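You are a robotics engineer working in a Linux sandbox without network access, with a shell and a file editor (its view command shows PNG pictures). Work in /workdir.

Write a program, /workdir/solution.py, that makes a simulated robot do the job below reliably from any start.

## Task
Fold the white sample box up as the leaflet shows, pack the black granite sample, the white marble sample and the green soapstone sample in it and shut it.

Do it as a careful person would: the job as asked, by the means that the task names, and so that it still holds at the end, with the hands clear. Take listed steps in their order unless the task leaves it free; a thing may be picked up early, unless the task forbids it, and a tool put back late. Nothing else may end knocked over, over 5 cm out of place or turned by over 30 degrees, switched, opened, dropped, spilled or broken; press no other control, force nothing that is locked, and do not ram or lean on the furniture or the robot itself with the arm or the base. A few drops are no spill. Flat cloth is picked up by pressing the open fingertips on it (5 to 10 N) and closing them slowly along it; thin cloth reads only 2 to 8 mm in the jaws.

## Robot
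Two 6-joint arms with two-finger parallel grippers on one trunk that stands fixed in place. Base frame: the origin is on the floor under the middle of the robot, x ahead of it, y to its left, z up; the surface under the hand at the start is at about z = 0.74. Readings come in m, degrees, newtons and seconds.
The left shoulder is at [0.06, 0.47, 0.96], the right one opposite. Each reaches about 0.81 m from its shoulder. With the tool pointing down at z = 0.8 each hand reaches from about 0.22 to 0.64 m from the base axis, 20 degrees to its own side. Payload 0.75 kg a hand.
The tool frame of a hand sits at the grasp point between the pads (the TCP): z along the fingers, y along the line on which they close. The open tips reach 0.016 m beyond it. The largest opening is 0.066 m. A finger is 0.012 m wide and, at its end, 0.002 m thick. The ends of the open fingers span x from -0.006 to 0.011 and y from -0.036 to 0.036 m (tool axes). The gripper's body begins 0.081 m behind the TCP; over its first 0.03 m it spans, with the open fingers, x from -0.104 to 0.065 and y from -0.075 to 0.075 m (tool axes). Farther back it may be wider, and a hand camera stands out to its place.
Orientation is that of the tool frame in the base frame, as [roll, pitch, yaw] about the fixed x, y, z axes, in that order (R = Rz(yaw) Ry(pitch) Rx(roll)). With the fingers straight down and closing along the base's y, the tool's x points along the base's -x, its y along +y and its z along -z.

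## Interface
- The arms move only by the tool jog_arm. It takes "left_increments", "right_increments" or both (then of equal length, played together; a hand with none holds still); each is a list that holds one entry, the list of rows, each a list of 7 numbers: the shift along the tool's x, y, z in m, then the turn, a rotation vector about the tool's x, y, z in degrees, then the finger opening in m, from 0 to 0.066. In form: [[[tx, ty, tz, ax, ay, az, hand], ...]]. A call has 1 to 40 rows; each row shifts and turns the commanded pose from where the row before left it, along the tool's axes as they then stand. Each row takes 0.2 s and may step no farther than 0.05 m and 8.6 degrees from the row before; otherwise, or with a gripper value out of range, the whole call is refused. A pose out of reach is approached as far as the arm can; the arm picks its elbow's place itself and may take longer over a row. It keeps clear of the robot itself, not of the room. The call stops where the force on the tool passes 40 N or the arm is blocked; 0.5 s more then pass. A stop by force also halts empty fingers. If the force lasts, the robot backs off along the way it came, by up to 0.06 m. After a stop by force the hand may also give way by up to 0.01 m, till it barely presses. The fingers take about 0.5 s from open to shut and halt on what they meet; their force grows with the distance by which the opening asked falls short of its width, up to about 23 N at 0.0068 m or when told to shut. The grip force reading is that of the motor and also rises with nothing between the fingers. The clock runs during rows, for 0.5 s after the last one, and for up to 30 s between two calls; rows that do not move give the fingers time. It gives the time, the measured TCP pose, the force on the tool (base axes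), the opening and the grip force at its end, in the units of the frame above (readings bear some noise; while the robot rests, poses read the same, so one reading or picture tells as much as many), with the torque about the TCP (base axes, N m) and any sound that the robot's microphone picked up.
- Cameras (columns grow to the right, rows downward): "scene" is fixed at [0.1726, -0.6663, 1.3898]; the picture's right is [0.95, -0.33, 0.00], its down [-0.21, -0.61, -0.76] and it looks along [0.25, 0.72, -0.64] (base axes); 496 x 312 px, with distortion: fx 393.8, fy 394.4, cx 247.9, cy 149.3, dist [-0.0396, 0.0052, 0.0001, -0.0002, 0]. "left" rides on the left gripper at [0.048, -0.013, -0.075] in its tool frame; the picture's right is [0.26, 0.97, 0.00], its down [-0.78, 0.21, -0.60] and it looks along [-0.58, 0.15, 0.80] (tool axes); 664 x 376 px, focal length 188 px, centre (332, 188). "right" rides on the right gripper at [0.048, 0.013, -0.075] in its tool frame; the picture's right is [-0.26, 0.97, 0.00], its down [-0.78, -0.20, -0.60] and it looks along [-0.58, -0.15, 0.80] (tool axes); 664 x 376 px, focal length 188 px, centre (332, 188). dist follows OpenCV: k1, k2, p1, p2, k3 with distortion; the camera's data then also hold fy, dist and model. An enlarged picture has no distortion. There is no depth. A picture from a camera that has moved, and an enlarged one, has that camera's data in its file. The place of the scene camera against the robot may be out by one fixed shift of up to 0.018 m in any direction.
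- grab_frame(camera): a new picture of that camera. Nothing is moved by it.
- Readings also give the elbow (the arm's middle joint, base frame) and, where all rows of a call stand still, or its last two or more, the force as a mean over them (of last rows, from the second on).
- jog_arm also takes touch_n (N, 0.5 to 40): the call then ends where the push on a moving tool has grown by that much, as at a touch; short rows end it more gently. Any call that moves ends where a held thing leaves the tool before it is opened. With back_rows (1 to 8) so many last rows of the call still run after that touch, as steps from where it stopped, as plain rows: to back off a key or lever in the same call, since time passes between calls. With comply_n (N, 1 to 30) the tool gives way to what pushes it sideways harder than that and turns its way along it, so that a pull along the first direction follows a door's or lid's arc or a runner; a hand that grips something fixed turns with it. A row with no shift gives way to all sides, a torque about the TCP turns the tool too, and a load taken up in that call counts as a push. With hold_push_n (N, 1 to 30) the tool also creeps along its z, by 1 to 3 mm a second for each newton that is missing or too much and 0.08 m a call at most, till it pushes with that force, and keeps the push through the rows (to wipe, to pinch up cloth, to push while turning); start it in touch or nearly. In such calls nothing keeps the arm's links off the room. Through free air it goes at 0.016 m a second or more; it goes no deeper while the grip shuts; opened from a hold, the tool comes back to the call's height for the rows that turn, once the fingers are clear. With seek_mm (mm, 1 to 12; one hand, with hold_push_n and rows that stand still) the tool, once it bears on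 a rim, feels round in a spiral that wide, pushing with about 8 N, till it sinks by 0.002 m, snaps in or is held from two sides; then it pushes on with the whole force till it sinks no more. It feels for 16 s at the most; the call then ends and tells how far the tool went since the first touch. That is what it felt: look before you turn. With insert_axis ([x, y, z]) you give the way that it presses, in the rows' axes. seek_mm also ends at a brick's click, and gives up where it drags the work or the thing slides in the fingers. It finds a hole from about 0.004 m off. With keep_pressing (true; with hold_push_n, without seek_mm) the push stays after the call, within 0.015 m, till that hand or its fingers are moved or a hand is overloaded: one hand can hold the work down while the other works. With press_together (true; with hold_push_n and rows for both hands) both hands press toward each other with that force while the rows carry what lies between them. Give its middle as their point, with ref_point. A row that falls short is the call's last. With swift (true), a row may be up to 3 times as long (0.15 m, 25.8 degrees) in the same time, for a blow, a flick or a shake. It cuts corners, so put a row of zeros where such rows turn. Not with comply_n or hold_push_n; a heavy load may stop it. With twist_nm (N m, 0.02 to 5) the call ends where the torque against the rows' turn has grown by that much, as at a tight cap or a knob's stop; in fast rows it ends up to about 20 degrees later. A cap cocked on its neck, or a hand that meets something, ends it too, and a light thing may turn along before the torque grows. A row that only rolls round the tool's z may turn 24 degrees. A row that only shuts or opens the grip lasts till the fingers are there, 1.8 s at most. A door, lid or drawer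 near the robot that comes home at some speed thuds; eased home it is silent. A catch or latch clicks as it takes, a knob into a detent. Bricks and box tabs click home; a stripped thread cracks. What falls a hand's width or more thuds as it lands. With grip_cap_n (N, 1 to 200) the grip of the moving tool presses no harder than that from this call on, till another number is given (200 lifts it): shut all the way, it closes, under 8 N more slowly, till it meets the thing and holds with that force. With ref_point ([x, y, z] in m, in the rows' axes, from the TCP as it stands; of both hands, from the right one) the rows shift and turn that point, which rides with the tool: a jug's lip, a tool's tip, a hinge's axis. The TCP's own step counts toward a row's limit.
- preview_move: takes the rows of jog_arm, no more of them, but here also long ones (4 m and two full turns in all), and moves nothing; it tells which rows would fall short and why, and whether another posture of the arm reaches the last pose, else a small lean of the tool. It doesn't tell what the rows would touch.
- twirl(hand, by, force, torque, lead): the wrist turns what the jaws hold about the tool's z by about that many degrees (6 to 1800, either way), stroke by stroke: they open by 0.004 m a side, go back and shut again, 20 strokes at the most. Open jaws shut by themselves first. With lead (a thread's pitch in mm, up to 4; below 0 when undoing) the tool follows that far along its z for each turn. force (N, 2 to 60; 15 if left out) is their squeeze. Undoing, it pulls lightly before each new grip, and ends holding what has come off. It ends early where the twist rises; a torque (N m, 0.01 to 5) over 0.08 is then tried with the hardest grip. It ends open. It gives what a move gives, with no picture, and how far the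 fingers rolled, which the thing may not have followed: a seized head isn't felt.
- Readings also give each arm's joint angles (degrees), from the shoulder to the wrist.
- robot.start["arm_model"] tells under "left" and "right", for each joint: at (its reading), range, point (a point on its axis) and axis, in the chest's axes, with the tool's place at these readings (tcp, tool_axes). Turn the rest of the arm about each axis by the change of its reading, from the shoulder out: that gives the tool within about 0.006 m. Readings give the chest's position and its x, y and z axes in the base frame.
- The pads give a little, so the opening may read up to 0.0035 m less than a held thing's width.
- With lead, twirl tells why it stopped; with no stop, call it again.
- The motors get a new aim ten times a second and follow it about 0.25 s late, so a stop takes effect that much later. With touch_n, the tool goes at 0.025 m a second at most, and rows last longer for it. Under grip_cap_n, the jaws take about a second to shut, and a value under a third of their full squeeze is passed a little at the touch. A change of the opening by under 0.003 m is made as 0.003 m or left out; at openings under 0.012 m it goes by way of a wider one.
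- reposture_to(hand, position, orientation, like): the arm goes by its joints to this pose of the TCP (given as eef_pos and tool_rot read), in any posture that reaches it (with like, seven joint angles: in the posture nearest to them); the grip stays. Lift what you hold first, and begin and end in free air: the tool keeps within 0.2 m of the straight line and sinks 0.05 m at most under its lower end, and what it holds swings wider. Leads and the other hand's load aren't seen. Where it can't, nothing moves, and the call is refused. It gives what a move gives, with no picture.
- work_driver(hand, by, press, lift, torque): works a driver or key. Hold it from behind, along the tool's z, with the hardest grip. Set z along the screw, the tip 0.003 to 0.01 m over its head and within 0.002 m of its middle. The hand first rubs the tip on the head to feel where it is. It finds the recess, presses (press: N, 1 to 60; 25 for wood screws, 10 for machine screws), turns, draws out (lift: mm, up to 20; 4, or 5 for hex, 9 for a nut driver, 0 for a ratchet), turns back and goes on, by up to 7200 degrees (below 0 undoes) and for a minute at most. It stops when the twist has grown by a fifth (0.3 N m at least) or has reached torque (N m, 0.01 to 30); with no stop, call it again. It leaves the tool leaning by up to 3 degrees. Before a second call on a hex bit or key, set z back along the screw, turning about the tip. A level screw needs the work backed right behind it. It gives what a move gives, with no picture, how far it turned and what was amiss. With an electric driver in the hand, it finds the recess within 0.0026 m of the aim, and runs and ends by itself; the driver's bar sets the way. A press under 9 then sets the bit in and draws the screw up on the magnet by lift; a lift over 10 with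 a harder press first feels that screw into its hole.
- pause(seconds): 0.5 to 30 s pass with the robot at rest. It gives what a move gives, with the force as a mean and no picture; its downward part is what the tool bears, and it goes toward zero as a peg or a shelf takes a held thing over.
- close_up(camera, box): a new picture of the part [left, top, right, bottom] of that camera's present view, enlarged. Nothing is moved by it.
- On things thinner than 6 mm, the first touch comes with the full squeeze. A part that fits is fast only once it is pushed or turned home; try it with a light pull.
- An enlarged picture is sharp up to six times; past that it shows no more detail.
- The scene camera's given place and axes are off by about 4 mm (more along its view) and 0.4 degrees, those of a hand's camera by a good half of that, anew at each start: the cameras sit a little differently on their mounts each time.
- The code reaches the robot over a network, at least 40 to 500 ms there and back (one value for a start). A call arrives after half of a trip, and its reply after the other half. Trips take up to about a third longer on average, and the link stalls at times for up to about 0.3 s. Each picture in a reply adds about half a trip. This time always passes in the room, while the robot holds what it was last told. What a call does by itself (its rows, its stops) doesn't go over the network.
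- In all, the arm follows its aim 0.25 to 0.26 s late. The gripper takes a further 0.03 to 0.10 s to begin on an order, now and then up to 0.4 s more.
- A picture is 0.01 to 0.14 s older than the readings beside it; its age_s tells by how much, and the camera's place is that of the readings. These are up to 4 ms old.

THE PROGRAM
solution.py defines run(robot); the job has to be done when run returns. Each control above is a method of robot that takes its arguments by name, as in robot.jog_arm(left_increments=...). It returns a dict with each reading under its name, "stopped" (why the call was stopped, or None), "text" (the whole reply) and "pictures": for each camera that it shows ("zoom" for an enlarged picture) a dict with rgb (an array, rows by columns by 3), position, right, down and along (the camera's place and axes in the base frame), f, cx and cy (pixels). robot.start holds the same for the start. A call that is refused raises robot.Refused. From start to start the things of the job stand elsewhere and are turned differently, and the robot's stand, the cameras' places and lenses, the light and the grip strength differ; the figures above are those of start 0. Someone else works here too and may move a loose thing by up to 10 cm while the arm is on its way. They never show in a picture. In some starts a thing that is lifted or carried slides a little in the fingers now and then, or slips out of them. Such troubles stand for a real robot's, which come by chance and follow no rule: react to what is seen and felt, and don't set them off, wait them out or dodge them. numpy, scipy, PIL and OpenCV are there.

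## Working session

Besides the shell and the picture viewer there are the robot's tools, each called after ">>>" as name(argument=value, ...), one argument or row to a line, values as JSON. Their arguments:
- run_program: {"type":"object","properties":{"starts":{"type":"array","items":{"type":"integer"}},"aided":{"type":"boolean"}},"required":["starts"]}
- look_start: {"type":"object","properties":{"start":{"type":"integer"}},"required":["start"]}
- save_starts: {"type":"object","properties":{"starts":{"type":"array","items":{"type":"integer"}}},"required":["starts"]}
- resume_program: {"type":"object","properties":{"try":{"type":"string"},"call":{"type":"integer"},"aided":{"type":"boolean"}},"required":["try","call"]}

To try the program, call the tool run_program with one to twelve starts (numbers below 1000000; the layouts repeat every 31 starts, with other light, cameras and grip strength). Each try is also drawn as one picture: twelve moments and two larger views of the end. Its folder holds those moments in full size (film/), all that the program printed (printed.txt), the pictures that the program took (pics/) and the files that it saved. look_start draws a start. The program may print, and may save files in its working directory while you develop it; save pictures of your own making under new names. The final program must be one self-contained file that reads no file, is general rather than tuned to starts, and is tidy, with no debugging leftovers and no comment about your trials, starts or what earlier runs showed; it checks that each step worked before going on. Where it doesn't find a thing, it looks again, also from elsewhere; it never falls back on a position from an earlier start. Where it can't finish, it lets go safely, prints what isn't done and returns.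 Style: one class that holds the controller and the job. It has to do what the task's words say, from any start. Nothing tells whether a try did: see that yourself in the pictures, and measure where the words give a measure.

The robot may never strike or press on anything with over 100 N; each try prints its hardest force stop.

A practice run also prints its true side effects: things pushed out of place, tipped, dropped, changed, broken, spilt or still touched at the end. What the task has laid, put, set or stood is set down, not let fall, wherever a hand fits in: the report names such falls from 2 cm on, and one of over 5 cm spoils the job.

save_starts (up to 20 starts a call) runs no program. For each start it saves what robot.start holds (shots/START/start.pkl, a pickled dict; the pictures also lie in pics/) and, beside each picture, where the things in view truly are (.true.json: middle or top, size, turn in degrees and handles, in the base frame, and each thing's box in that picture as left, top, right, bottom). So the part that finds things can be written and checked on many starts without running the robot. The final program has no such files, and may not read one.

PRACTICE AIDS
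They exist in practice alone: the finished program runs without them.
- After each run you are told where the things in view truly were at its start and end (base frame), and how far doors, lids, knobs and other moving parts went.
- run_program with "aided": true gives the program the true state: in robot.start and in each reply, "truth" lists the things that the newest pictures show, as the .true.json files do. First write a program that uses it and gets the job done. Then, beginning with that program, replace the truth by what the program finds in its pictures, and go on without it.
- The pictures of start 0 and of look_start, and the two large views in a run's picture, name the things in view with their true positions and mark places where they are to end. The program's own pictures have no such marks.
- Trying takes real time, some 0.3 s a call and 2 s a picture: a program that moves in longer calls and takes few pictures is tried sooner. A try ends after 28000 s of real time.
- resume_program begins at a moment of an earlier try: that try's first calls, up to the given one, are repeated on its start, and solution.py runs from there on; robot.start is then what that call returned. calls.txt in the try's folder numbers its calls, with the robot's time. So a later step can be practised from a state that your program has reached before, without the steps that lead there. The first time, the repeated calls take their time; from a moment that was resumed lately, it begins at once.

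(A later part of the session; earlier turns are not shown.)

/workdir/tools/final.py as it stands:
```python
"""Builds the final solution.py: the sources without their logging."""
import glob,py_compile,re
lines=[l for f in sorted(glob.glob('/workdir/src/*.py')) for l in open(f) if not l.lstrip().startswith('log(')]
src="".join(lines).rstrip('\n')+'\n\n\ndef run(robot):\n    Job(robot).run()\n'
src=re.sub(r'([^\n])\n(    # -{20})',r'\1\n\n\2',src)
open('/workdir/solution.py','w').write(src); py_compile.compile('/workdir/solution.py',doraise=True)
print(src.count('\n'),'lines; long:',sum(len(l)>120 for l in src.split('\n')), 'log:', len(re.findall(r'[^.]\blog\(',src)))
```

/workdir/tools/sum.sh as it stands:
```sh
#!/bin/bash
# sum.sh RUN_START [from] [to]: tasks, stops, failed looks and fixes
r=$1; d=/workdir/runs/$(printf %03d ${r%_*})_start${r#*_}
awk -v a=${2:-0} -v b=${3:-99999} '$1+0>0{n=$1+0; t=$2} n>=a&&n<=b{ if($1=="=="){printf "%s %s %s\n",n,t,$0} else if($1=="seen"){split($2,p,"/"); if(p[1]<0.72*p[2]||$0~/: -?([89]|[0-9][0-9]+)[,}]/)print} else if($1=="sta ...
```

>>> run_program(
  starts=[62,64,66,71,77,86,88,91,63,65],
  aided=true,
)

```text
start 62: the program ran to its end; ended at 1159 s after 431 calls; force stops 2, the hardest at 40 N; side effects: none; picture: runs/061_start62/film.png
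truly, at the start (base frame, m): white sample box middle [0.371, 0.058, 0.741], turned -141.0 degrees; black granite sample middle [0.372, 0.325, 0.749], turned -87.0 degrees; white sample box inside top [0.372, 0.057, 0.743], turned -141.0 degrees; white marble sample middle [0.488, 0.417, 0.749], turned -115.0 degrees; green soapstone sample middle [0.522, -0.314, 0.749], turned -177.0 degrees; white sample box right side middle [0.267, -0.026, 0.741], turned to 0.0 degrees (shut 90.0, open 0.0); white sample box right back ear middle [0.326, -0.099, 0.741], turned to 0.0 degrees (shut 90.0, open 0.0); white sample box left front ear middle [0.414, 0.218, 0.741], turned to -0.0 degrees (shut 90.0, open 0.0); white sample box inner wall middle [0.279, 0.171, 0.741], turned to 0.0 degrees (shut 90.0, open 0.0); white sample box wall top middle [0.295, 0.152, 0.741], turned to -0.0 degrees (shut 90.0, open 0.0); white sample box right front ear middle [0.206, 0.049, 0.741], turned to -0.0 degrees (shut 90.0, open 0.0); white sample box front wall middle [0.312, 0.132, 0.741], turned to -0.0 degrees (shut 90.0, open 0.0); white sample box back wall middle [0.431, -0.015, 0.741], turned to -0.0 degrees (shut 90.0, open 0.0); white sample box right lid wing middle [0.392, -0.164, 0.741], turned to 0.0 degrees (shut 90.0, open 0.0); white sample box left side middle [0.475, 0.143, 0.741], turned to 0.0 degrees (shut 90.0, open 0.0); white sample box lid middle [0.487, -0.084, 0.741], turned to -0.0 degrees (shut 90.0, open 0.0)
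truly, at the end (base frame, m): white sample box inside top [0.425, 0.054, 0.743], turned 175.0 degrees; white sample box wall top middle [0.431, 0.124, 0.787], turned to 88.9 degrees (shut 90.0, open 0.0); white sample box front wall middle [0.431, 0.127, 0.764], turned to 89.3 degrees (shut 90.0, open 0.0); white sample box inner wall middle [0.431, 0.12, 0.765], turned to 90.2 degrees (shut 90.0, open 0.0); white sample box right side middle [0.314, 0.066, 0.764], turned to 89.6 degrees (shut 90.0, open 0.0); white sample box right lid wing middle [0.321, 0.061, 0.766], turned to 99.9 degrees (shut 90.0, open 0.0); white sample box lid middle [0.424, 0.05, 0.783], turned to 94.5 degrees (shut 90.0, open 0.0); white sample box back wall middle [0.418, -0.016, 0.764], turned to 88.4 degrees (shut 90.0, open 0.0); white sample box left side middle [0.536, 0.046, 0.764], turned to 89.6 degrees (shut 90.0, open 0.0)
truly, parts that move: white sample box right side turns from 90 (shut) to 0 (open) degrees: 0 at the start, 0 to 149.5 on the way, 89.6 at the end; white sample box right back ear turns from 90 (shut) to 0 (open) degrees: 0 at the start, -41 to 172 on the way, 89.4 at the end; white sample box left front ear turns from 90 (shut) to 0 (open) degrees: -0 at the start, -77.6 to 162.9 on the way, 89.6 at the end; white sample box inner wall turns from 90 (shut) to 0 (open) degrees: 0 at the start, 0 to 111 on the way, 90.2 at the end; white sample box wall top turns from 90 (shut) to 0 (open) degrees: -0 at the start, -0.1 to 97.2 on the way, 88.9 at the end; white sample box right front ear turns from 90 (shut) to 0 (open) degrees: -0 at the start, -41 to 168.5 on the way, 89.6 at the end; white sample box front wall turns from 90 (shut) to 0 (open) degrees: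 -0 at the start, -0.1 to 93.2 on the way, 89.3 at the end; white sample box back wall turns from 90 (shut) to 0 (open) degrees: -0 at the start, -0.3 to 90.7 on the way, 88.4 at the end
The box is folded, packed and shut.

start 64: the program ran to its end; ended at 1430 s after 535 calls; force stops 1, the hardest at 40 N; side effects: none; picture: runs/061_start64/film.png
truly, at the start (base frame, m): white sample box middle [0.309, -0.001, 0.741], turned 21.0 degrees; black granite sample middle [0.498, 0.301, 0.749], turned 74.0 degrees; white sample box inside top [0.308, 0.001, 0.743], turned 21.0 degrees; white marble sample middle [0.339, 0.364, 0.749], turned -108.0 degrees; green soapstone sample middle [0.312, -0.403, 0.749], turned -26.0 degrees; white sample box right lid wing middle [0.356, 0.218, 0.741], turned to 0.0 degrees (shut 90.0, open 0.0); white sample box front wall middle [0.343, -0.089, 0.741], turned to -0.0 degrees (shut 90.0, open 0.0); white sample box right back ear middle [0.399, 0.135, 0.741], turned to 0.0 degrees (shut 90.0, open 0.0); white sample box wall top middle [0.352, -0.113, 0.741], turned to -0.0 degrees (shut 90.0, open 0.0); white sample box left front ear middle [0.219, -0.14, 0.741], turned to -0.0 degrees (shut 90.0, open 0.0); white sample box left side middle [0.184, -0.05, 0.741], turned to 0.0 degrees (shut 90.0, open 0.0); white sample box inner wall middle [0.362, -0.136, 0.741], turned to -0.0 degrees (shut 90.0, open 0.0); white sample box lid middle [0.242, 0.17, 0.741], turned to -0.0 degrees (shut 90.0, open 0.0); white sample box back wall middle [0.274, 0.087, 0.741], turned to -0.0 degrees (shut 90.0, open 0.0); white sample box lid flap middle [0.211, 0.249, 0.741], turned to 0.0 degrees (shut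 90.0, open 0.0); white sample box right side middle [0.434, 0.048, 0.741], turned to 0.0 degrees (shut 90.0, open 0.0)
truly, at the end (base frame, m): white sample box middle [0.364, 0.001, 0.741], turned -7.0 degrees; white sample box inside top [0.364, 0.003, 0.743], turned -7.0 degrees; white sample box wall top middle [0.356, -0.067, 0.787], turned to 88.9 degrees (shut 90.0, open 0.0); white sample box front wall middle [0.355, -0.07, 0.764], turned to 89.3 degrees (shut 90.0, open 0.0); white sample box back wall middle [0.372, 0.073, 0.764], turned to 87.4 degrees (shut 90.0, open 0.0); white sample box inner wall middle [0.356, -0.063, 0.765], turned to 90.2 degrees (shut 90.0, open 0.0); white sample box lid flap middle [0.357, -0.059, 0.766], turned to 86.3 degrees (shut 90.0, open 0.0); white sample box lid middle [0.365, 0.008, 0.786], turned to 93.3 degrees (shut 90.0, open 0.0); white sample box left side middle [0.253, 0.014, 0.764], turned to 89.7 degrees (shut 90.0, open 0.0); white sample box right side middle [0.475, -0.012, 0.764], turned to 89.6 degrees (shut 90.0, open 0.0); leaflet middle [0.711, 0.144, 0.873], turned -92.0 degrees
truly, parts that move: white sample box right lid wing turns from 90 (shut) to 0 (open) degrees: 0 at the start, 0 to 172 on the way, 100.3 at the end; white sample box front wall turns from 90 (shut) to 0 (open) degrees: -0 at the start, -0.1 to 91.3 on the way, 89.3 at the end; white sample box right back ear turns from 90 (shut) to 0 (open) degrees: 0 at the start, -77.1 to 172 on the way, 91 at the end; white sample box wall top turns from 90 (shut) to 0 (open) degrees: -0 at the start, -0 to 96.8 on the way, 88.9 at the end; white sample box left front ear turns from 90 (shut) to 0 (open) degrees: -0 at the start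, -57.9 to 172 on the way, 89.6 at the end; white sample box left side turns from 90 (shut) to 0 (open) degrees: 0 at the start, 0 to 154.1 on the way, 89.7 at the end; white sample box inner wall turns from 90 (shut) to 0 (open) degrees: -0 at the start, -0 to 102.4 on the way, 90.2 at the end; white sample box lid turns from 90 (shut) to 0 (open) degrees: -0 at the start, -1.8 to 93.3 on the way, 93.3 at the end
The box is folded, packed and shut.

start 66: the program ran to its end; ended at 1434 s after 500 calls; force stops 2, the hardest at 40 N; side effects: none; picture: runs/061_start66/film.png
truly, at the start (base frame, m): white sample box middle [0.307, 0.164, 0.741], turned 171.0 degrees; black granite sample middle [0.288, 0.415, 0.749], turned 166.0 degrees; white sample box inside top [0.307, 0.163, 0.743], turned 171.0 degrees; white marble sample middle [0.405, 0.419, 0.749], turned -120.0 degrees; green soapstone sample middle [0.328, -0.227, 0.749], turned 1.0 degrees; white sample box lid middle [0.28, -0.017, 0.741], turned to -0.0 degrees (shut 90.0, open 0.0); white sample box back wall middle [0.293, 0.071, 0.741], turned to -0.0 degrees (shut 90.0, open 0.0); white sample box lid flap middle [0.267, -0.101, 0.741], turned to 0.0 degrees (shut 90.0, open 0.0); white sample box left lid wing middle [0.402, -0.038, 0.741], turned to 0.0 degrees (shut 90.0, open 0.0); white sample box left back ear middle [0.426, 0.052, 0.741], turned to 0.0 degrees (shut 90.0, open 0.0); white sample box left side middle [0.44, 0.144, 0.741], turned to 0.0 degrees (shut 90.0, open 0.0); white sample box inner wall middle [0.329, 0.308, 0.741], turned to 0.0 degrees (shut 90.0, open 0.0); white sample box wall top middle [0.325, 0.283, 0.741], turned to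 -0.0 degrees (shut 90.0, open 0.0); white sample box front wall middle [0.322, 0.257, 0.741], turned to -0.0 degrees (shut 90.0, open 0.0); white sample box left front ear middle [0.454, 0.24, 0.741], turned to -0.0 degrees (shut 90.0, open 0.0); leaflet middle [0.637, 0.222, 0.873], turned -82.0 degrees
truly, at the end (base frame, m): white sample box inside top [0.323, 0.142, 0.743], turned -159.0 degrees; white sample box wall top middle [0.298, 0.208, 0.787], turned to 90.1 degrees (shut 90.0, open 0.0); white sample box front wall middle [0.297, 0.211, 0.764], turned to 89.3 degrees (shut 90.0, open 0.0); white sample box inner wall middle [0.299, 0.204, 0.764], turned to 88.9 degrees (shut 90.0, open 0.0); white sample box lid flap middle [0.301, 0.2, 0.762], turned to 85.2 degrees (shut 90.0, open 0.0); white sample box lid middle [0.324, 0.138, 0.783], turned to 94.6 degrees (shut 90.0, open 0.0); white sample box left side middle [0.427, 0.183, 0.764], turned to 89.6 degrees (shut 90.0, open 0.0); white sample box right side middle [0.218, 0.104, 0.764], turned to 89.6 degrees (shut 90.0, open 0.0); white sample box back wall middle [0.348, 0.076, 0.764], turned to 88.3 degrees (shut 90.0, open 0.0); leaflet middle [0.637, 0.222, 0.873], turned -82.0 degrees
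truly, parts that move: white sample box lid turns from 90 (shut) to 0 (open) degrees: -0 at the start, -1.5 to 94.6 on the way, 94.6 at the end; white sample box back wall turns from 90 (shut) to 0 (open) degrees: -0 at the start, -0.5 to 90.7 on the way, 88.3 at the end; white sample box lid flap turns from 90 (shut) to 0 (open) degrees: 0 at the start, 0 to 121.3 on the way, 85.2 at the end; white sample box left lid wing turns from 90 (shut) to 0 (open) degrees: 0 at the start, 0 to 172 on the way, 100.4 at the end; white sample box left back ear turns from 90 (shut) to 0 (open) degrees: 0 at the start, -78.5 to 172 on the way, 89.4 at the end; white sample box left side turns from 90 (shut) to 0 (open) degrees: 0 at the start, 0 to 160.8 on the way, 89.6 at the end; white sample box inner wall turns from 90 (shut) to 0 (open) degrees: 0 at the start, -0.1 to 109.9 on the way, 88.9 at the end; white sample box wall top turns from 90 (shut) to 0 (open) degrees: -0 at the start, -0.1 to 97.2 on the way, 90.1 at the end
The box is folded, packed and shut.

start 71: the program ran to its end; ended at 1478 s after 524 calls; force stops 2, the hardest at 40 N; side effects: none; picture: runs/061_start71/film.png
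truly, at the start (base frame, m): white sample box middle [0.417, 0.181, 0.741], turned 170.0 degrees; black granite sample middle [0.429, 0.393, 0.749], turned 86.0 degrees; white sample box inside top [0.417, 0.179, 0.743], turned 170.0 degrees; white marble sample middle [0.576, 0.423, 0.749], turned 166.0 degrees; green soapstone sample middle [0.381, -0.205, 0.749], turned 68.0 degrees; white sample box right front ear middle [0.301, 0.299, 0.741], turned to -0.0 degrees (shut 90.0, open 0.0); white sample box inner wall middle [0.441, 0.324, 0.741], turned to 0.0 degrees (shut 90.0, open 0.0); white sample box wall top middle [0.437, 0.299, 0.741], turned to -0.0 degrees (shut 90.0, open 0.0); white sample box lid middle [0.386, 0.0, 0.741], turned to -0.0 degrees (shut 90.0, open 0.0); white sample box lid flap middle [0.372, -0.083, 0.741], turned to 0.0 degrees (shut 90.0, open 0.0); white sample box front wall middle [0.433, 0.274, 0.741], turned to -0.0 degrees (shut 90.0, open 0.0); white sample box right side middle [0.285, 0.204, 0.741], turned to 0.0 degrees (shut 90.0, open 0.0); white sample box right lid wing middle [0.263, 0.018, 0.741], turned to 0.0 degrees (shut 90.0, open 0.0); white sample box back wall middle [0.401, 0.088, 0.741], turned to -0.0 degrees (shut 90.0, open 0.0); white sample box left lid wing middle [0.508, -0.023, 0.741], turned to 0.0 degrees (shut 90.0, open 0.0); white sample box right back ear middle [0.269, 0.111, 0.741], turned to 0.0 degrees (shut 90.0, open 0.0)
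truly, at the end (base frame, m): white sample box inside top [0.38, 0.102, 0.743], turned -145.0 degrees; white sample box wall top middle [0.34, 0.159, 0.787], turned to 87.5 degrees (shut 90.0, open 0.0); white sample box front wall middle [0.338, 0.162, 0.764], turned to 89.3 degrees (shut 90.0, open 0.0); white sample box inner wall middle [0.342, 0.156, 0.765], turned to 91.5 degrees (shut 90.0, open 0.0); white sample box lid flap middle [0.344, 0.153, 0.767], turned to 86.5 degrees (shut 90.0, open 0.0); white sample box left side middle [0.471, 0.167, 0.764], turned to 89.5 degrees (shut 90.0, open 0.0); white sample box lid middle [0.383, 0.097, 0.786], turned to 93.0 degrees (shut 90.0, open 0.0); white sample box right lid wing middle [0.295, 0.04, 0.769], turned to 99.4 degrees (shut 90.0, open 0.0); white sample box right side middle [0.287, 0.04, 0.764], turned to 89.5 degrees (shut 90.0, open 0.0); white sample box back wall middle [0.42, 0.043, 0.764], turned to 87.4 degrees (shut 90.0, open 0.0); white sample box right back ear middle [0.346, -0.002, 0.764], turned to 90.5 degrees (shut 90.0, open 0.0)
truly, parts that move: white sample box right front ear turns from 90 (shut) to 0 (open) degrees: -0 at the start, -39.5 to 164 on the way, 89.6 at the end; white sample box inner wall turns from 90 (shut) to 0 (open) degrees: 0 at the start, 0 to 109.9 on the way, 91.5 at the end; white sample box wall top turns from 90 (shut) to 0 (open) degrees: -0 at the start, -0 to 96.6 on the way, 87.5 at the end; white sample box lid turns from 90 (shut) to 0 (open) degrees: -0 at the start, -1.7 to 93.1 on the way, 93 at the end; white sample box lid flap turns from 90 (shut) to 0 (open) degrees: 0 at the start, 0 to 124.3 on the way, 86.5 at the end; white sample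 box front wall turns from 90 (shut) to 0 (open) degrees: -0 at the start, -0.1 to 92.8 on the way, 89.3 at the end; white sample box right side turns from 90 (shut) to 0 (open) degrees: 0 at the start, 0 to 148.8 on the way, 89.5 at the end; white sample box right lid wing turns from 90 (shut) to 0 (open) degrees: 0 at the start, 0 to 172 on the way, 99.4 at the end
The box is folded, packed and shut.

start 77: the program ran to its end; ended at 102 s after 36 calls; force stops 0; side effects: none; picture: runs/061_start77/film.png
truly, at the start (base frame, m): white sample box middle [0.426, 0.088, 0.741], turned -168.0 degrees; black granite sample middle [0.504, 0.407, 0.749], turned -175.0 degrees; white sample box inside top [0.426, 0.087, 0.743], turned -168.0 degrees; white marble sample middle [0.539, 0.274, 0.749], turned 96.0 degrees; green soapstone sample middle [0.403, -0.325, 0.749], turned -14.0 degrees; white sample box inner wall middle [0.396, 0.231, 0.741], turned to 0.0 degrees (shut 90.0, open 0.0); white sample box right lid wing middle [0.343, -0.119, 0.741], turned to 0.0 degrees (shut 90.0, open 0.0); white sample box wall top middle [0.401, 0.206, 0.741], turned to -0.0 degrees (shut 90.0, open 0.0); white sample box right back ear middle [0.314, -0.031, 0.741], turned to 0.0 degrees (shut 90.0, open 0.0); white sample box front wall middle [0.407, 0.181, 0.741], turned to -0.0 degrees (shut 90.0, open 0.0); white sample box right front ear middle [0.275, 0.156, 0.741], turned to -0.0 degrees (shut 90.0, open 0.0); white sample box lid middle [0.464, -0.091, 0.741], turned to -0.0 degrees (shut 90.0, open 0.0); white sample box back wall middle [0.445, -0.004, 0.741], turned to -0.0 degrees (shut 90.0, open 0.0); white sample box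 right side middle [0.295, 0.061, 0.741], turned to 0.0 degrees (shut 90.0, open 0.0); white sample box lid flap middle [0.481, -0.174, 0.741], turned to 0.0 degrees (shut 90.0, open 0.0); white sample box left front ear middle [0.537, 0.211, 0.741], turned to -0.0 degrees (shut 90.0, open 0.0)
truly, at the end (base frame, m): white sample box middle [0.426, 0.088, 0.741], turned -168.0 degrees; black granite sample middle [0.504, 0.407, 0.749], turned -175.0 degrees; white sample box inside top [0.426, 0.087, 0.743], turned -168.0 degrees; white marble sample middle [0.539, 0.274, 0.749], turned 96.0 degrees; green soapstone sample middle [0.403, -0.325, 0.749], turned -14.0 degrees; white sample box inner wall middle [0.396, 0.231, 0.741], turned to 0.0 degrees (shut 90.0, open 0.0); white sample box wall top middle [0.401, 0.206, 0.741], turned to -0.0 degrees (shut 90.0, open 0.0); white sample box front wall middle [0.407, 0.181, 0.741], turned to -0.0 degrees (shut 90.0, open 0.0); white sample box right front ear middle [0.275, 0.156, 0.741], turned to -0.0 degrees (shut 90.0, open 0.0); white sample box right lid wing middle [0.343, -0.119, 0.741], turned to 0.0 degrees (shut 90.0, open 0.0); white sample box lid flap middle [0.481, -0.174, 0.741], turned to 0.0 degrees (shut 90.0, open 0.0); white sample box left front ear middle [0.537, 0.211, 0.741], turned to -0.0 degrees (shut 90.0, open 0.0); white sample box lid middle [0.464, -0.091, 0.741], turned to -0.0 degrees (shut 90.0, open 0.0); white sample box right side middle [0.295, 0.061, 0.741], turned to 0.0 degrees (shut 90.0, open 0.0); white sample box right back ear middle [0.314, -0.031, 0.741], turned to 0.0 degrees (shut 90.0, open 0.0); white sample box left side middle [0.557, 0.116, 0.741], turned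 to 0.0 degrees (shut 90.0, open 0.0)
truly, parts that move: white sample box inner wall turns from 90 (shut) to 0 (open) degrees: 0 at the start, 0 to 0 on the way, 0 at the end; white sample box right lid wing turns from 90 (shut) to 0 (open) degrees: 0 at the start, 0 to 0 on the way, 0 at the end; white sample box wall top turns from 90 (shut) to 0 (open) degrees: -0 at the start, -0 to -0 on the way, -0 at the end; white sample box right back ear turns from 90 (shut) to 0 (open) degrees: 0 at the start, 0 to 0 on the way, 0 at the end; white sample box front wall turns from 90 (shut) to 0 (open) degrees: -0 at the start, -0 to -0 on the way, -0 at the end; white sample box right front ear turns from 90 (shut) to 0 (open) degrees: -0 at the start, -0 to -0 on the way, -0 at the end; white sample box lid turns from 90 (shut) to 0 (open) degrees: -0 at the start, -0 to -0 on the way, -0 at the end; white sample box back wall turns from 90 (shut) to 0 (open) degrees: -0 at the start, -0 to -0 on the way, -0 at the end
Not done: find the things, raise the sides, fold the ears in, lock the front wall, fold the wings and the flap, pack the samples, shut the lid (the white marble sample is nowhere to be seen).

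start 86: the program ran to its end; ended at 1338 s after 484 calls; force stops 0; side effects: none; picture: runs/061_start86/film.png
truly, at the start (base frame, m): white sample box middle [0.364, 0.029, 0.741], turned 175.0 degrees; black granite sample middle [0.51, 0.432, 0.749], turned 108.0 degrees; white sample box inside top [0.364, 0.028, 0.743], turned 175.0 degrees; white marble sample middle [0.31, 0.36, 0.749], turned -32.0 degrees; green soapstone sample middle [0.312, -0.338, 0.749], turned -59.0 degrees; white sample box right back ear middle [0.222, -0.052, 0.741], turned to 0.0 degrees (shut 90.0, open 0.0); white sample box back wall middle [0.356, -0.065, 0.741], turned to -0.0 degrees (shut 90.0, open 0.0); white sample box right side middle [0.23, 0.041, 0.741], turned to 0.0 degrees (shut 90.0, open 0.0); white sample box right lid wing middle [0.224, -0.145, 0.741], turned to 0.0 degrees (shut 90.0, open 0.0); white sample box lid middle [0.348, -0.153, 0.741], turned to -0.0 degrees (shut 90.0, open 0.0); white sample box inner wall middle [0.377, 0.174, 0.741], turned to 0.0 degrees (shut 90.0, open 0.0); white sample box wall top middle [0.375, 0.149, 0.741], turned to -0.0 degrees (shut 90.0, open 0.0); white sample box front wall middle [0.373, 0.123, 0.741], turned to -0.0 degrees (shut 90.0, open 0.0); white sample box right front ear middle [0.239, 0.138, 0.741], turned to -0.0 degrees (shut 90.0, open 0.0); white sample box left back ear middle [0.489, -0.076, 0.741], turned to 0.0 degrees (shut 90.0, open 0.0); white sample box lid flap middle [0.34, -0.237, 0.741], turned to 0.0 degrees (shut 90.0, open 0.0)
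truly, at the end (base frame, m): white sample box inside top [0.402, 0.051, 0.743], turned -179.0 degrees; white sample box wall top middle [0.401, 0.122, 0.787], turned to 90.2 degrees (shut 90.0, open 0.0); white sample box front wall middle [0.401, 0.125, 0.764], turned to 89.3 degrees (shut 90.0, open 0.0); white sample box inner wall middle [0.401, 0.118, 0.764], turned to 88.9 degrees (shut 90.0, open 0.0); white sample box right lid wing middle [0.298, 0.048, 0.769], turned to 99.4 degrees (shut 90.0, open 0.0); white sample box right side middle [0.29, 0.052, 0.764], turned to 89.4 degrees (shut 90.0, open 0.0); white sample box lid middle [0.402, 0.046, 0.786], turned to 93.1 degrees (shut 90.0, open 0.0); white sample box back wall middle [0.403, -0.019, 0.764], turned to 87.3 degrees (shut 90.0, open 0.0); white sample box left side middle [0.514, 0.055, 0.764], turned to 89.4 degrees (shut 90.0, open 0.0)
truly, parts that move: white sample box right back ear turns from 90 (shut) to 0 (open) degrees: 0 at the start, -78.9 to 172 on the way, 95.4 at the end; white sample box back wall turns from 90 (shut) to 0 (open) degrees: -0 at the start, -0.1 to 90.7 on the way, 87.3 at the end; white sample box right side turns from 90 (shut) to 0 (open) degrees: 0 at the start, 0 to 161.1 on the way, 89.4 at the end; white sample box right lid wing turns from 90 (shut) to 0 (open) degrees: 0 at the start, 0 to 172 on the way, 99.4 at the end; white sample box lid turns from 90 (shut) to 0 (open) degrees: -0 at the start, -1.4 to 93.1 on the way, 93.1 at the end; white sample box inner wall turns from 90 (shut) to 0 (open) degrees: 0 at the start, 0 to 110.2 on the way, 88.9 at the end; white sample box wall top turns from 90 (shut) to 0 (open) degrees: -0 at the start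, -0 to 96.6 on the way, 90.2 at the end; white sample box front wall turns from 90 (shut) to 0 (open) degrees: -0 at the start, -0.1 to 92.9 on the way, 89.3 at the end
The box is folded, packed and shut.

start 88: the program ran to its end; ended at 1258 s after 467 calls; force stops 0; side effects: none; picture: runs/061_start88/film.png
truly, at the start (base frame, m): white sample box middle [0.445, 0.015, 0.741], turned 162.0 degrees; black granite sample middle [0.326, 0.271, 0.749], turned -24.0 degrees; white sample box inside top [0.444, 0.013, 0.743], turned 162.0 degrees; white marble sample middle [0.517, 0.353, 0.749], turned 175.0 degrees; green soapstone sample middle [0.361, -0.307, 0.749], turned -71.0 degrees; white sample box right back ear middle [0.288, -0.032, 0.741], turned to 0.0 degrees (shut 90.0, open 0.0); white sample box right lid wing middle [0.268, -0.122, 0.741], turned to 0.0 degrees (shut 90.0, open 0.0); white sample box back wall middle [0.415, -0.074, 0.741], turned to -0.0 degrees (shut 90.0, open 0.0); white sample box lid middle [0.387, -0.159, 0.741], turned to -0.0 degrees (shut 90.0, open 0.0); white sample box right front ear middle [0.348, 0.149, 0.741], turned to -0.0 degrees (shut 90.0, open 0.0); white sample box right side middle [0.317, 0.057, 0.741], turned to 0.0 degrees (shut 90.0, open 0.0); white sample box inner wall middle [0.491, 0.153, 0.741], turned to 0.0 degrees (shut 90.0, open 0.0); white sample box lid flap middle [0.36, -0.239, 0.741], turned to 0.0 degrees (shut 90.0, open 0.0); white sample box wall top middle [0.483, 0.129, 0.741], turned to -0.0 degrees (shut 90.0, open 0.0); white sample box front wall middle [0.475, 0.104, 0.741], turned to -0.0 degrees (shut 90.0, open 0.0); white sample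 box left lid wing middle [0.504, -0.201, 0.741], turned to 0.0 degrees (shut 90.0, open 0.0)
truly, at the end (base frame, m): white sample box inside top [0.399, 0.047, 0.743], turned -174.0 degrees; white sample box wall top middle [0.392, 0.117, 0.787], turned to 89.8 degrees (shut 90.0, open 0.0); white sample box front wall middle [0.391, 0.12, 0.764], turned to 89.3 degrees (shut 90.0, open 0.0); white sample box inner wall middle [0.392, 0.113, 0.764], turned to 89.3 degrees (shut 90.0, open 0.0); white sample box lid flap middle [0.393, 0.109, 0.762], turned to 85.8 degrees (shut 90.0, open 0.0); white sample box lid middle [0.399, 0.042, 0.783], turned to 94.1 degrees (shut 90.0, open 0.0); white sample box right side middle [0.288, 0.037, 0.764], turned to 89.6 degrees (shut 90.0, open 0.0); white sample box right lid wing middle [0.295, 0.034, 0.766], turned to 99.9 degrees (shut 90.0, open 0.0); white sample box back wall middle [0.406, -0.023, 0.764], turned to 88.7 degrees (shut 90.0, open 0.0); white sample box left side middle [0.51, 0.059, 0.764], turned to 89.5 degrees (shut 90.0, open 0.0)
truly, parts that move: white sample box right back ear turns from 90 (shut) to 0 (open) degrees: 0 at the start, -78.9 to 172 on the way, 94.1 at the end; white sample box right lid wing turns from 90 (shut) to 0 (open) degrees: 0 at the start, 0 to 172 on the way, 99.9 at the end; white sample box back wall turns from 90 (shut) to 0 (open) degrees: -0 at the start, -0.1 to 90.7 on the way, 88.7 at the end; white sample box lid turns from 90 (shut) to 0 (open) degrees: -0 at the start, -1.6 to 94.1 on the way, 94.1 at the end; white sample box right front ear turns from 90 (shut) to 0 (open) degrees: -0 at the start, -78.9 to 170.3 on the way, 89.6 at the end; white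 sample box right side turns from 90 (shut) to 0 (open) degrees: 0 at the start, 0 to 161.2 on the way, 89.6 at the end; white sample box inner wall turns from 90 (shut) to 0 (open) degrees: 0 at the start, 0 to 110.1 on the way, 89.3 at the end; white sample box lid flap turns from 90 (shut) to 0 (open) degrees: 0 at the start, 0 to 135 on the way, 85.8 at the end
The box is folded, packed and shut.

start 91: the program ran to its end; ended at 1212 s after 465 calls; force stops 2, the hardest at 52 N; side effects: none; picture: runs/061_start91/film.png
truly, at the start (base frame, m): white sample box middle [0.468, 0.083, 0.741], turned 179.0 degrees; black granite sample middle [0.573, 0.327, 0.749], turned -72.0 degrees; white sample box inside top [0.468, 0.081, 0.743], turned 179.0 degrees; white marble sample middle [0.449, 0.303, 0.749], turned -132.0 degrees; green soapstone sample middle [0.413, -0.293, 0.749], turned -92.0 degrees; white sample box right lid wing middle [0.341, -0.101, 0.741], turned to 0.0 degrees (shut 90.0, open 0.0); white sample box right back ear middle [0.332, -0.008, 0.741], turned to 0.0 degrees (shut 90.0, open 0.0); white sample box lid middle [0.465, -0.1, 0.741], turned to -0.0 degrees (shut 90.0, open 0.0); white sample box back wall middle [0.466, -0.011, 0.741], turned to -0.0 degrees (shut 90.0, open 0.0); white sample box right side middle [0.334, 0.085, 0.741], turned to 0.0 degrees (shut 90.0, open 0.0); white sample box lid flap middle [0.463, -0.185, 0.741], turned to 0.0 degrees (shut 90.0, open 0.0); white sample box right front ear middle [0.336, 0.182, 0.741], turned to -0.0 degrees (shut 90.0, open 0.0); white sample box inner wall middle [0.47, 0.228, 0.741], turned to 0.0 degrees (shut 90.0, open 0.0); white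 sample box wall top middle [0.47, 0.203, 0.741], turned to -0.0 degrees (shut 90.0, open 0.0); white sample box front wall middle [0.47, 0.177, 0.741], turned to -0.0 degrees (shut 90.0, open 0.0); white sample box left lid wing middle [0.588, -0.105, 0.741], turned to 0.0 degrees (shut 90.0, open 0.0)
truly, at the end (base frame, m): white sample box middle [0.427, 0.067, 0.741], turned 178.0 degrees; white sample box inside top [0.426, 0.065, 0.743], turned 178.0 degrees; white sample box wall top middle [0.429, 0.135, 0.787], turned to 88.9 degrees (shut 90.0, open 0.0); white sample box front wall middle [0.429, 0.139, 0.764], turned to 89.3 degrees (shut 90.0, open 0.0); white sample box inner wall middle [0.429, 0.131, 0.765], turned to 90.2 degrees (shut 90.0, open 0.0); white sample box lid flap middle [0.428, 0.127, 0.762], turned to 84.2 degrees (shut 90.0, open 0.0); white sample box right side middle [0.315, 0.07, 0.764], turned to 89.7 degrees (shut 90.0, open 0.0); white sample box lid middle [0.426, 0.06, 0.783], turned to 95.4 degrees (shut 90.0, open 0.0); white sample box back wall middle [0.424, -0.006, 0.764], turned to 87.4 degrees (shut 90.0, open 0.0); white sample box left lid wing middle [0.53, 0.058, 0.766], turned to 99.7 degrees (shut 90.0, open 0.0); white sample box left side middle [0.538, 0.063, 0.764], turned to 89.7 degrees (shut 90.0, open 0.0)
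truly, parts that move: white sample box right lid wing turns from 90 (shut) to 0 (open) degrees: 0 at the start, 0 to 172 on the way, 99.3 at the end; white sample box right back ear turns from 90 (shut) to 0 (open) degrees: 0 at the start, -74.3 to 172 on the way, 89.5 at the end; white sample box lid turns from 90 (shut) to 0 (open) degrees: -0 at the start, -1.5 to 95.4 on the way, 95.4 at the end; white sample box back wall turns from 90 (shut) to 0 (open) degrees: -0 at the start, -0.2 to 90.7 on the way, 87.4 at the end; white sample box right side turns from 90 (shut) to 0 (open) degrees: 0 at the start, 0 to 159.6 on the way, 89.7 at the end; white sample box lid flap turns from 90 (shut) to 0 (open) degrees: 0 at the start, 0 to 127.1 on the way, 84.2 at the end; white sample box right front ear turns from 90 (shut) to 0 (open) degrees: -0 at the start, -74.4 to 170.4 on the way, 89.6 at the end; white sample box inner wall turns from 90 (shut) to 0 (open) degrees: 0 at the start, 0 to 109.9 on the way, 90.2 at the end
The box is folded, packed and shut.

start 63: the program ran to its end; ended at 2162 s after 767 calls; force stops 3, the hardest at 40 N; side effects: none; picture: runs/061_start63/film.png
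truly, at the start (base frame, m): white sample box middle [0.432, 0.06, 0.741], turned 143.0 degrees; black granite sample middle [0.353, 0.415, 0.749], turned -112.0 degrees; white sample box inside top [0.431, 0.058, 0.743], turned 143.0 degrees; white marble sample middle [0.517, 0.371, 0.749], turned -106.0 degrees; green soapstone sample middle [0.342, -0.324, 0.749], turned -62.0 degrees; white sample box right front ear middle [0.384, 0.218, 0.741], turned to -0.0 degrees (shut 90.0, open 0.0); white sample box inner wall middle [0.521, 0.176, 0.741], turned to 0.0 degrees (shut 90.0, open 0.0); white sample box lid middle [0.322, -0.086, 0.741], turned to -0.0 degrees (shut 90.0, open 0.0); white sample box wall top middle [0.505, 0.155, 0.741], turned to -0.0 degrees (shut 90.0, open 0.0); white sample box right lid wing middle [0.221, -0.013, 0.741], turned to 0.0 degrees (shut 90.0, open 0.0); white sample box back wall middle [0.375, -0.015, 0.741], turned to -0.0 degrees (shut 90.0, open 0.0); white sample box front wall middle [0.49, 0.135, 0.741], turned to -0.0 degrees (shut 90.0, open 0.0); white sample box lid flap middle [0.27, -0.154, 0.741], turned to 0.0 degrees (shut 90.0, open 0.0); white sample box right back ear middle [0.269, 0.066, 0.741], turned to 0.0 degrees (shut 90.0, open 0.0); white sample box right side middle [0.326, 0.141, 0.741], turned to 0.0 degrees (shut 90.0, open 0.0); white sample box left lid wing middle [0.419, -0.163, 0.741], turned to 0.0 degrees (shut 90.0, open 0.0)
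truly, at the end (base frame, m): white sample box middle [0.481, 0.155, 0.741], turned 145.0 degrees; black granite sample middle [0.485, 0.158, 0.752], turned 146.0 degrees; white sample box inside top [0.48, 0.154, 0.743], turned 145.0 degrees; white marble sample middle [0.536, 0.124, 0.752], turned 146.0 degrees; green soapstone sample middle [0.429, 0.189, 0.752], turned -36.0 degrees; white sample box right side middle [0.39, 0.219, 0.764], turned to 89.1 degrees (shut 90.0, open 0.0); white sample box right front ear middle [0.452, 0.259, 0.764], turned to 89.6 degrees (shut 90.0, open 0.0); white sample box right back ear middle [0.372, 0.15, 0.764], turned to 93.4 degrees (shut 90.0, open 0.0); white sample box wall top middle [0.521, 0.211, 0.787], turned to 83.8 degrees (shut 90.0, open 0.0); white sample box inner wall middle [0.519, 0.208, 0.765], turned to 95.3 degrees (shut 90.0, open 0.0); white sample box front wall middle [0.523, 0.214, 0.764], turned to 89.4 degrees (shut 90.0, open 0.0); white sample box lid flap middle [0.332, -0.059, 0.784], turned to 27.7 degrees (shut 90.0, open 0.0); white sample box right lid wing middle [0.292, 0.066, 0.778], turned to 100.3 degrees (shut 90.0, open 0.0); white sample box back wall middle [0.428, 0.078, 0.746], turned to 11.2 degrees (shut 90.0, open 0.0); white sample box left lid wing middle [0.463, -0.053, 0.778], turned to 100.3 degrees (shut 90.0, open 0.0); white sample box left front ear middle [0.589, 0.164, 0.764], turned to 89.6 degrees (shut 90.0, open 0.0)
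truly, parts that move: white sample box right front ear turns from 90 (shut) to 0 (open) degrees: -0 at the start, -36.9 to 158 on the way, 89.6 at the end; white sample box inner wall turns from 90 (shut) to 0 (open) degrees: 0 at the start, 0 to 110 on the way, 95.3 at the end; white sample box lid turns from 90 (shut) to 0 (open) degrees: -0 at the start, -5.8 to 10.3 on the way, -1.5 at the end; white sample box wall top turns from 90 (shut) to 0 (open) degrees: -0 at the start, -0 to 97 on the way, 83.8 at the end; white sample box right lid wing turns from 90 (shut) to 0 (open) degrees: 0 at the start, 0 to 172 on the way, 100.3 at the end; white sample box back wall turns from 90 (shut) to 0 (open) degrees: -0 at the start, -0.5 to 15.3 on the way, 11.2 at the end; white sample box front wall turns from 90 (shut) to 0 (open) degrees: -0 at the start, -1.7 to 90.7 on the way, 89.4 at the end; white sample box lid flap turns from 90 (shut) to 0 (open) degrees: 0 at the start, 0 to 81 on the way, 27.7 at the end
Not done: shut the lid (there is no place on the table where the hands can work on the box).

start 65: the program ran to its end; ended at 1382 s after 476 calls; force stops 0; side effects: none; picture: runs/061_start65/film.png
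truly, at the start (base frame, m): white sample box middle [0.405, 0.0, 0.741], turned -9.0 degrees; black granite sample middle [0.312, 0.329, 0.749], turned -43.0 degrees; white sample box inside top [0.405, 0.001, 0.743], turned -9.0 degrees; white marble sample middle [0.494, 0.339, 0.749], turned -98.0 degrees; green soapstone sample middle [0.366, -0.353, 0.749], turned -104.0 degrees; white sample box left lid wing middle [0.312, 0.203, 0.741], turned to 0.0 degrees (shut 90.0, open 0.0); white sample box wall top middle [0.386, -0.119, 0.741], turned to -0.0 degrees (shut 90.0, open 0.0); white sample box front wall middle [0.39, -0.093, 0.741], turned to -0.0 degrees (shut 90.0, open 0.0); white sample box inner wall middle [0.382, -0.144, 0.741], turned to 0.0 degrees (shut 90.0, open 0.0); white sample box lid middle [0.434, 0.181, 0.741], turned to 0.0 degrees (shut 90.0, open 0.0); white sample box left front ear middle [0.257, -0.074, 0.741], turned to -0.0 degrees (shut 90.0, open 0.0); white sample box lid flap middle [0.448, 0.264, 0.741], turned to 0.0 degrees (shut 90.0, open 0.0); white sample box left back ear middle [0.288, 0.113, 0.741], turned to 0.0 degrees (shut 90.0, open 0.0); white sample box left side middle [0.272, 0.021, 0.741], turned to 0.0 degrees (shut 90.0, open 0.0); white sample box back wall middle [0.42, 0.093, 0.741], turned to -0.0 degrees (shut 90.0, open 0.0); white sample box right front ear middle [0.522, -0.117, 0.741], turned to -0.0 degrees (shut 90.0, open 0.0)
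truly, at the end (base frame, m): white sample box middle [0.4, -0.003, 0.741], turned 14.0 degrees; white sample box inside top [0.399, -0.002, 0.743], turned 14.0 degrees; white sample box wall top middle [0.416, -0.07, 0.787], turned to 90.4 degrees (shut 90.0, open 0.0); white sample box back wall middle [0.382, 0.067, 0.764], turned to 87.4 degrees (shut 90.0, open 0.0); white sample box front wall middle [0.417, -0.073, 0.764], turned to 89.3 degrees (shut 90.0, open 0.0); white sample box inner wall middle [0.415, -0.066, 0.764], turned to 88.7 degrees (shut 90.0, open 0.0); white sample box lid flap middle [0.414, -0.062, 0.768], turned to 87.0 degrees (shut 90.0, open 0.0); white sample box left side middle [0.291, -0.03, 0.764], turned to 89.8 degrees (shut 90.0, open 0.0); white sample box left lid wing middle [0.298, -0.025, 0.77], turned to 100.0 degrees (shut 90.0, open 0.0); white sample box lid middle [0.398, 0.003, 0.787], turned to 92.5 degrees (shut 90.0, open 0.0); white sample box right side middle [0.508, 0.024, 0.764], turned to 89.7 degrees (shut 90.0, open 0.0); leaflet middle [0.698, 0.13, 0.873], turned -97.0 degrees
truly, parts that move: white sample box left lid wing turns from 90 (shut) to 0 (open) degrees: 0 at the start, 0 to 172 on the way, 100 at the end; white sample box wall top turns from 90 (shut) to 0 (open) degrees: -0 at the start, -0 to 97.3 on the way, 90.4 at the end; white sample box front wall turns from 90 (shut) to 0 (open) degrees: -0 at the start, -0.1 to 91.3 on the way, 89.3 at the end; white sample box inner wall turns from 90 (shut) to 0 (open) degrees: 0 at the start, -0.1 to 110.9 on the way, 88.7 at the end; white sample box lid turns from 90 (shut) to 0 (open) degrees: 0 at the start, -1.5 to 92.9 on the way, 92.5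 at the end; white sample box left front ear turns from 90 (shut) to 0 (open) degrees: -0 at the start, -78.9 to 167.7 on the way, 89.6 at the end; white sample box lid flap turns from 90 (shut) to 0 (open) degrees: 0 at the start, 0 to 128.4 on the way, 87 at the end; white sample box left back ear turns from 90 (shut) to 0 (open) degrees: 0 at the start, -78.9 to 172 on the way, 91 at the end
The box is folded, packed and shut.
```

```bash
cd /workdir; grep -E "stone|seen" runs/061_start77/log.txt | cut -c1-120 | head -60; bash tools/sum.sh 61_63 | cut -c1-330 | tail -42
```

```text
   seen 312/312 v1 [ 1.  -3.5  2. ] {}
   seen 283/283 v1 [ 2.6 -3.   1.4] {}
   stone black [499. 407. -82.] filled 0.71 shown 1.07 ring -1.00
     stone err [-5.  0.  0.] 3
   stone white [536.  273.5   8. ] filled 0.95 shown 1.08 ring -0.48
   stone white [404. 492.  32.] filled 0.00 shown 0.00 ring -0.32
   stone white [500. 408. -80.] filled 0.00 shown 0.00 ring -0.84
   stone white [ 428. -324.   16.] filled 0.00 shown 0.00 ring -0.27
   stone white [512. 332. -16.] filled 0.00 shown 0.00 ring -0.07
   stone white [ 452. -428.   16.] filled 0.00 shown 0.00 ring -0.30
   stone green [ 428. -324.   16.] filled 0.00 shown 0.00 ring -0.27
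   stone green [512. 304. -16.] filled 0.00 shown 0.00 ring -0.07
   stone green [ 452. -428.   16.] filled 0.00 shown 0.00 ring -0.30
   stone green [404. 492.  32.] filled 0.00 shown 0.00 ring -0.32
   stone green [500. 408. -80.] filled 0.00 shown 0.00 ring -0.84
   stone green [412. 528.   0.] filled 0.00 shown 0.00 ring -0.21
   seen 358/358 v2 [ 2.3 -0.7  0.5] {}
   seen 337/343 v3 [ 3.6 -1.3  0.4] {}
   seen 328/333 v4 [ 2.9 -2.5  0.4] {}
   seen 296/299 v5 [ 2.2 -3.7  0.2] {}
   stone black [505.5 405.  -82. ] filled 0.71 shown 1.07 ring -0.99
     stone err [ 1.5 -2.   0. ] 3
   stone white [540.5 271.    7. ] filled 0.95 shown 1.09 ring -0.50
   stone white [416. 488.  32.] filled 0.00 shown 0.00 ring -0.37
   stone white [508. 404. -80.] filled 0.00 shown 0.00 ring -0.84
   stone white [ 420. -304.  -32.] filled 0.00 shown 0.00 ring -0.41
   stone white [516. 336. -16.] filled 0.00 shown 0.00 ring -0.07
   stone white [ 448. -468.   16.] filled 0.00 shown 0.00 ring -0.27
   stone green [ 420. -304.  -32.] filled 0.00 shown 0.00 ring -0.41
   stone green [516. 336. -16.] filled 0.00 shown 0.00 ring -0.07
   stone green [ 448. -468.   16.] filled 0.00 shown 0.00 ring -0.27
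   stone green [416. 488.  32.] filled 0.00 shown 0.00 ring -0.37
   stone green [508. 404. -80.] filled 0.00 shown 0.00 ring -0.84
   stone green [ 204. -144.   16.] filled 0.00 shown 0.00 ring -1.00
16 t50 find_stone:1278 look_over left 
   seen 137/143 v6 [ 1.7 -2.4  0.2] {}
   stone white [520. 263.  34.] filled 0.26 shown 0.78 ring -0.11
   stone white [349. 580. 108.] filled 0.00 shown 0.00 ring -0.34
   stone white [382.  499.5 115. ] filled -0.03 shown 0.03 ring -0.54
18 t53 find_stone:1278 look_over right 
   seen 110/110 v7 [ 1.6 -2.6  0.1] {}
   stone white [ 329. -439.   18.] filled -0.00 shown 0.00 ring -0.41
   stone white [ 592. -552.  -16.] filled 0.00 shown 0.00 ring -1.00
   stone white [ 604. -472.    0.] filled 0.00 shown 0.00 ring -1.00
20 t57 find_stone:1278 look_over right 
   seen 249/256 v8 [ 1.3 -2.7  0.1] {}
   stone white [ 424. -252.    0.] filled 0.00 shown 0.00 ring -0.16
   stone white [ 459.5 -440.   156. ] filled -1.02 shown 1.02 ring 0.71
   stone white [ 756. -108.  -16.] filled 0.00 shown 0.00 ring -0.33
22 t61 find_stone:1278 look_over left 
   seen 0/0 v9 [ 1.3 -2.7  0.1] {}
   stone white [222. 555. -77.] filled -0.47 shown 0.47 ring 0.14
   stone white [412. 248.   0.] filled 0.00 shown 0.00 ring -1.00
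   stone white [492. 256.   0.] filled 0.00 shown 0.00 ring -1.00
24 t67 find_stone:1278 look_over left 
   seen 234/241 v10 [ 1.1 -2.4  0.1] {}
   stone white [538.  268.5   8. ] filled 0.54 shown 1.06 ring -0.53
   stone white [ 700.5 -640.   -17. ] filled -0.47 shown 1.26 ring 0.72
   stone white [ 648. -642.  -24.] filled -0.46 shown 1.30 ring 0.57
27 t79 find_stone:1278 look_over right 
 seen 0/0 v86 [-0.5 0.2 0.5] {top: -7, inner: 7, back: 82, lid: 70}
 seen 99/106 v87 [ 1.2 -1.2 0.3] {top: -7, inner: 7, lid: 7, flap: 59, wingL: 21}
599 t1656 == lift the lid 1;
 station [383.2 49.8 174.3] [380. 100. 173.] -8.10 0.72
 seen 5/5 v88 [ 1.2 -1.4 0.3] {top: -7, inner: 7, flap: 59}
 station [376.4 92.9 173.1] [380. 150. 173.] -8.02 0.73
 seen 112/126 v91 [ 1.7 -0.8 -0.3] {top: -5, inner: 5, flap: 58, wingL: 21}
 station [378.7 144.2 172.7] [380. 200. 173.] -8.02 0.74
 seen 108/112 v93 [ 0.4 0.3 -0.3] {top: -4, inner: 4, flap: 58, wingL: 21}
 station [377.4 195.3 172.7] [420. 200. 173.] -8.00 0.74
 seen 114/125 v95 [ 1.9 -1.1 -0.5] {top: -4, inner: 4, flap: 57, wingR: -3, wingL: 21}
 station [412.9 195.9 171.5] [440. 200. 166.] -8.01 0.75
 seen 110/128 v97 [ 3.8 -0.6 -0.3] {top: -4, inner: 4, flap: 57, wingR: -3, wingL: 17}
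 seen 119/125 v97 [ 3.7 -0.5 -0.4] {top: -4, inner: 4, flap: 57, wingR: -3}
 station [434.7 196.5 165.6] [460. 200. 166.] -17.01 0.76
 seen 126/129 v99 [ 5.1 -0.7 0. ] {top: -3, inner: 4, flap: 57}
 station [451.1 194.3 164. ] [480. 200. 159.] -17.01 0.75
 station [469.2 197. 158.5] [440. 200. 152.] -17.01 0.76
 seen 106/110 v103 [ 2.3 -0.3 -0.2] {top: -3, inner: 3, flap: 57}
 seen 107/109 v104 [ 2. 0.2 -0.2] {top: -3, inner: 3, flap: 57}
681 t1919 == lift the lid 2;
 station [445. 202.2 153.8] [420. 200. 152.] -17.00 0.77
 seen 107/112 v106 [1.8 1.4 0.1] {top: -3, flap: 57}
 station [425.8 201.4 153.1] [400. 200. 152.] -17.00 0.77
 seen 143/148 v108 [ 1.4 1.1 -0.6] {flap: 56}
 station [406.4 201.1 154.4] [380. 200. 152.] -17.00 0.77
 seen 104/110 v110 [ 1.9 0.5 -0.4] {flap: 56}
 station [385.9 200.5 153.6] [400. 200. 145.] -17.00 0.76
 seen 112/115 v112 [1.3 1. 0.2] {flap: 56}
 station [398.3 199. 148.2] [440. 200. 145.] -26.00 0.76
 seen 109/112 v114 [0.9 1.5 0.2] {flap: 56}
 station [432.9 197.5 144.2] [460. 200. 145.] -8.00 0.77
 seen 114/117 v116 [ 0.2 2.2 -0.6] {flap: 56}
 station [451.2 198.2 143.4] [480. 200. 145.] -17.00 0.77
 seen 109/110 v118 [0. 3.6 0.3] {flap: 56}
 station [474. 198.6 143.3] [480. 150. 145.] -17.00 0.75
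 seen 5/7 v119 [1.8 2.9 0.5] {}
 seen 101/110 v120 [ 0.3 2.4 -0.5] {flap: 56, wingL: -4}
 seen 104/112 v121 [ 0.2 2.7 -0.5] {flap: 56, wingL: -4}
759 t2143 == shut the lid 2;
 station [481.2 157.7 144.5] [440. 150. 145.] -14.00 -5.24
END {front: 89.4, top: 83.8, inner: 95.3, back: 11.2, lid: -1.5, flap: 27.7, sideR: 89.1, front earR: 89.6, back earR: 93.4, wingR: 100.3, wingL: 100.3} cpu 425
```

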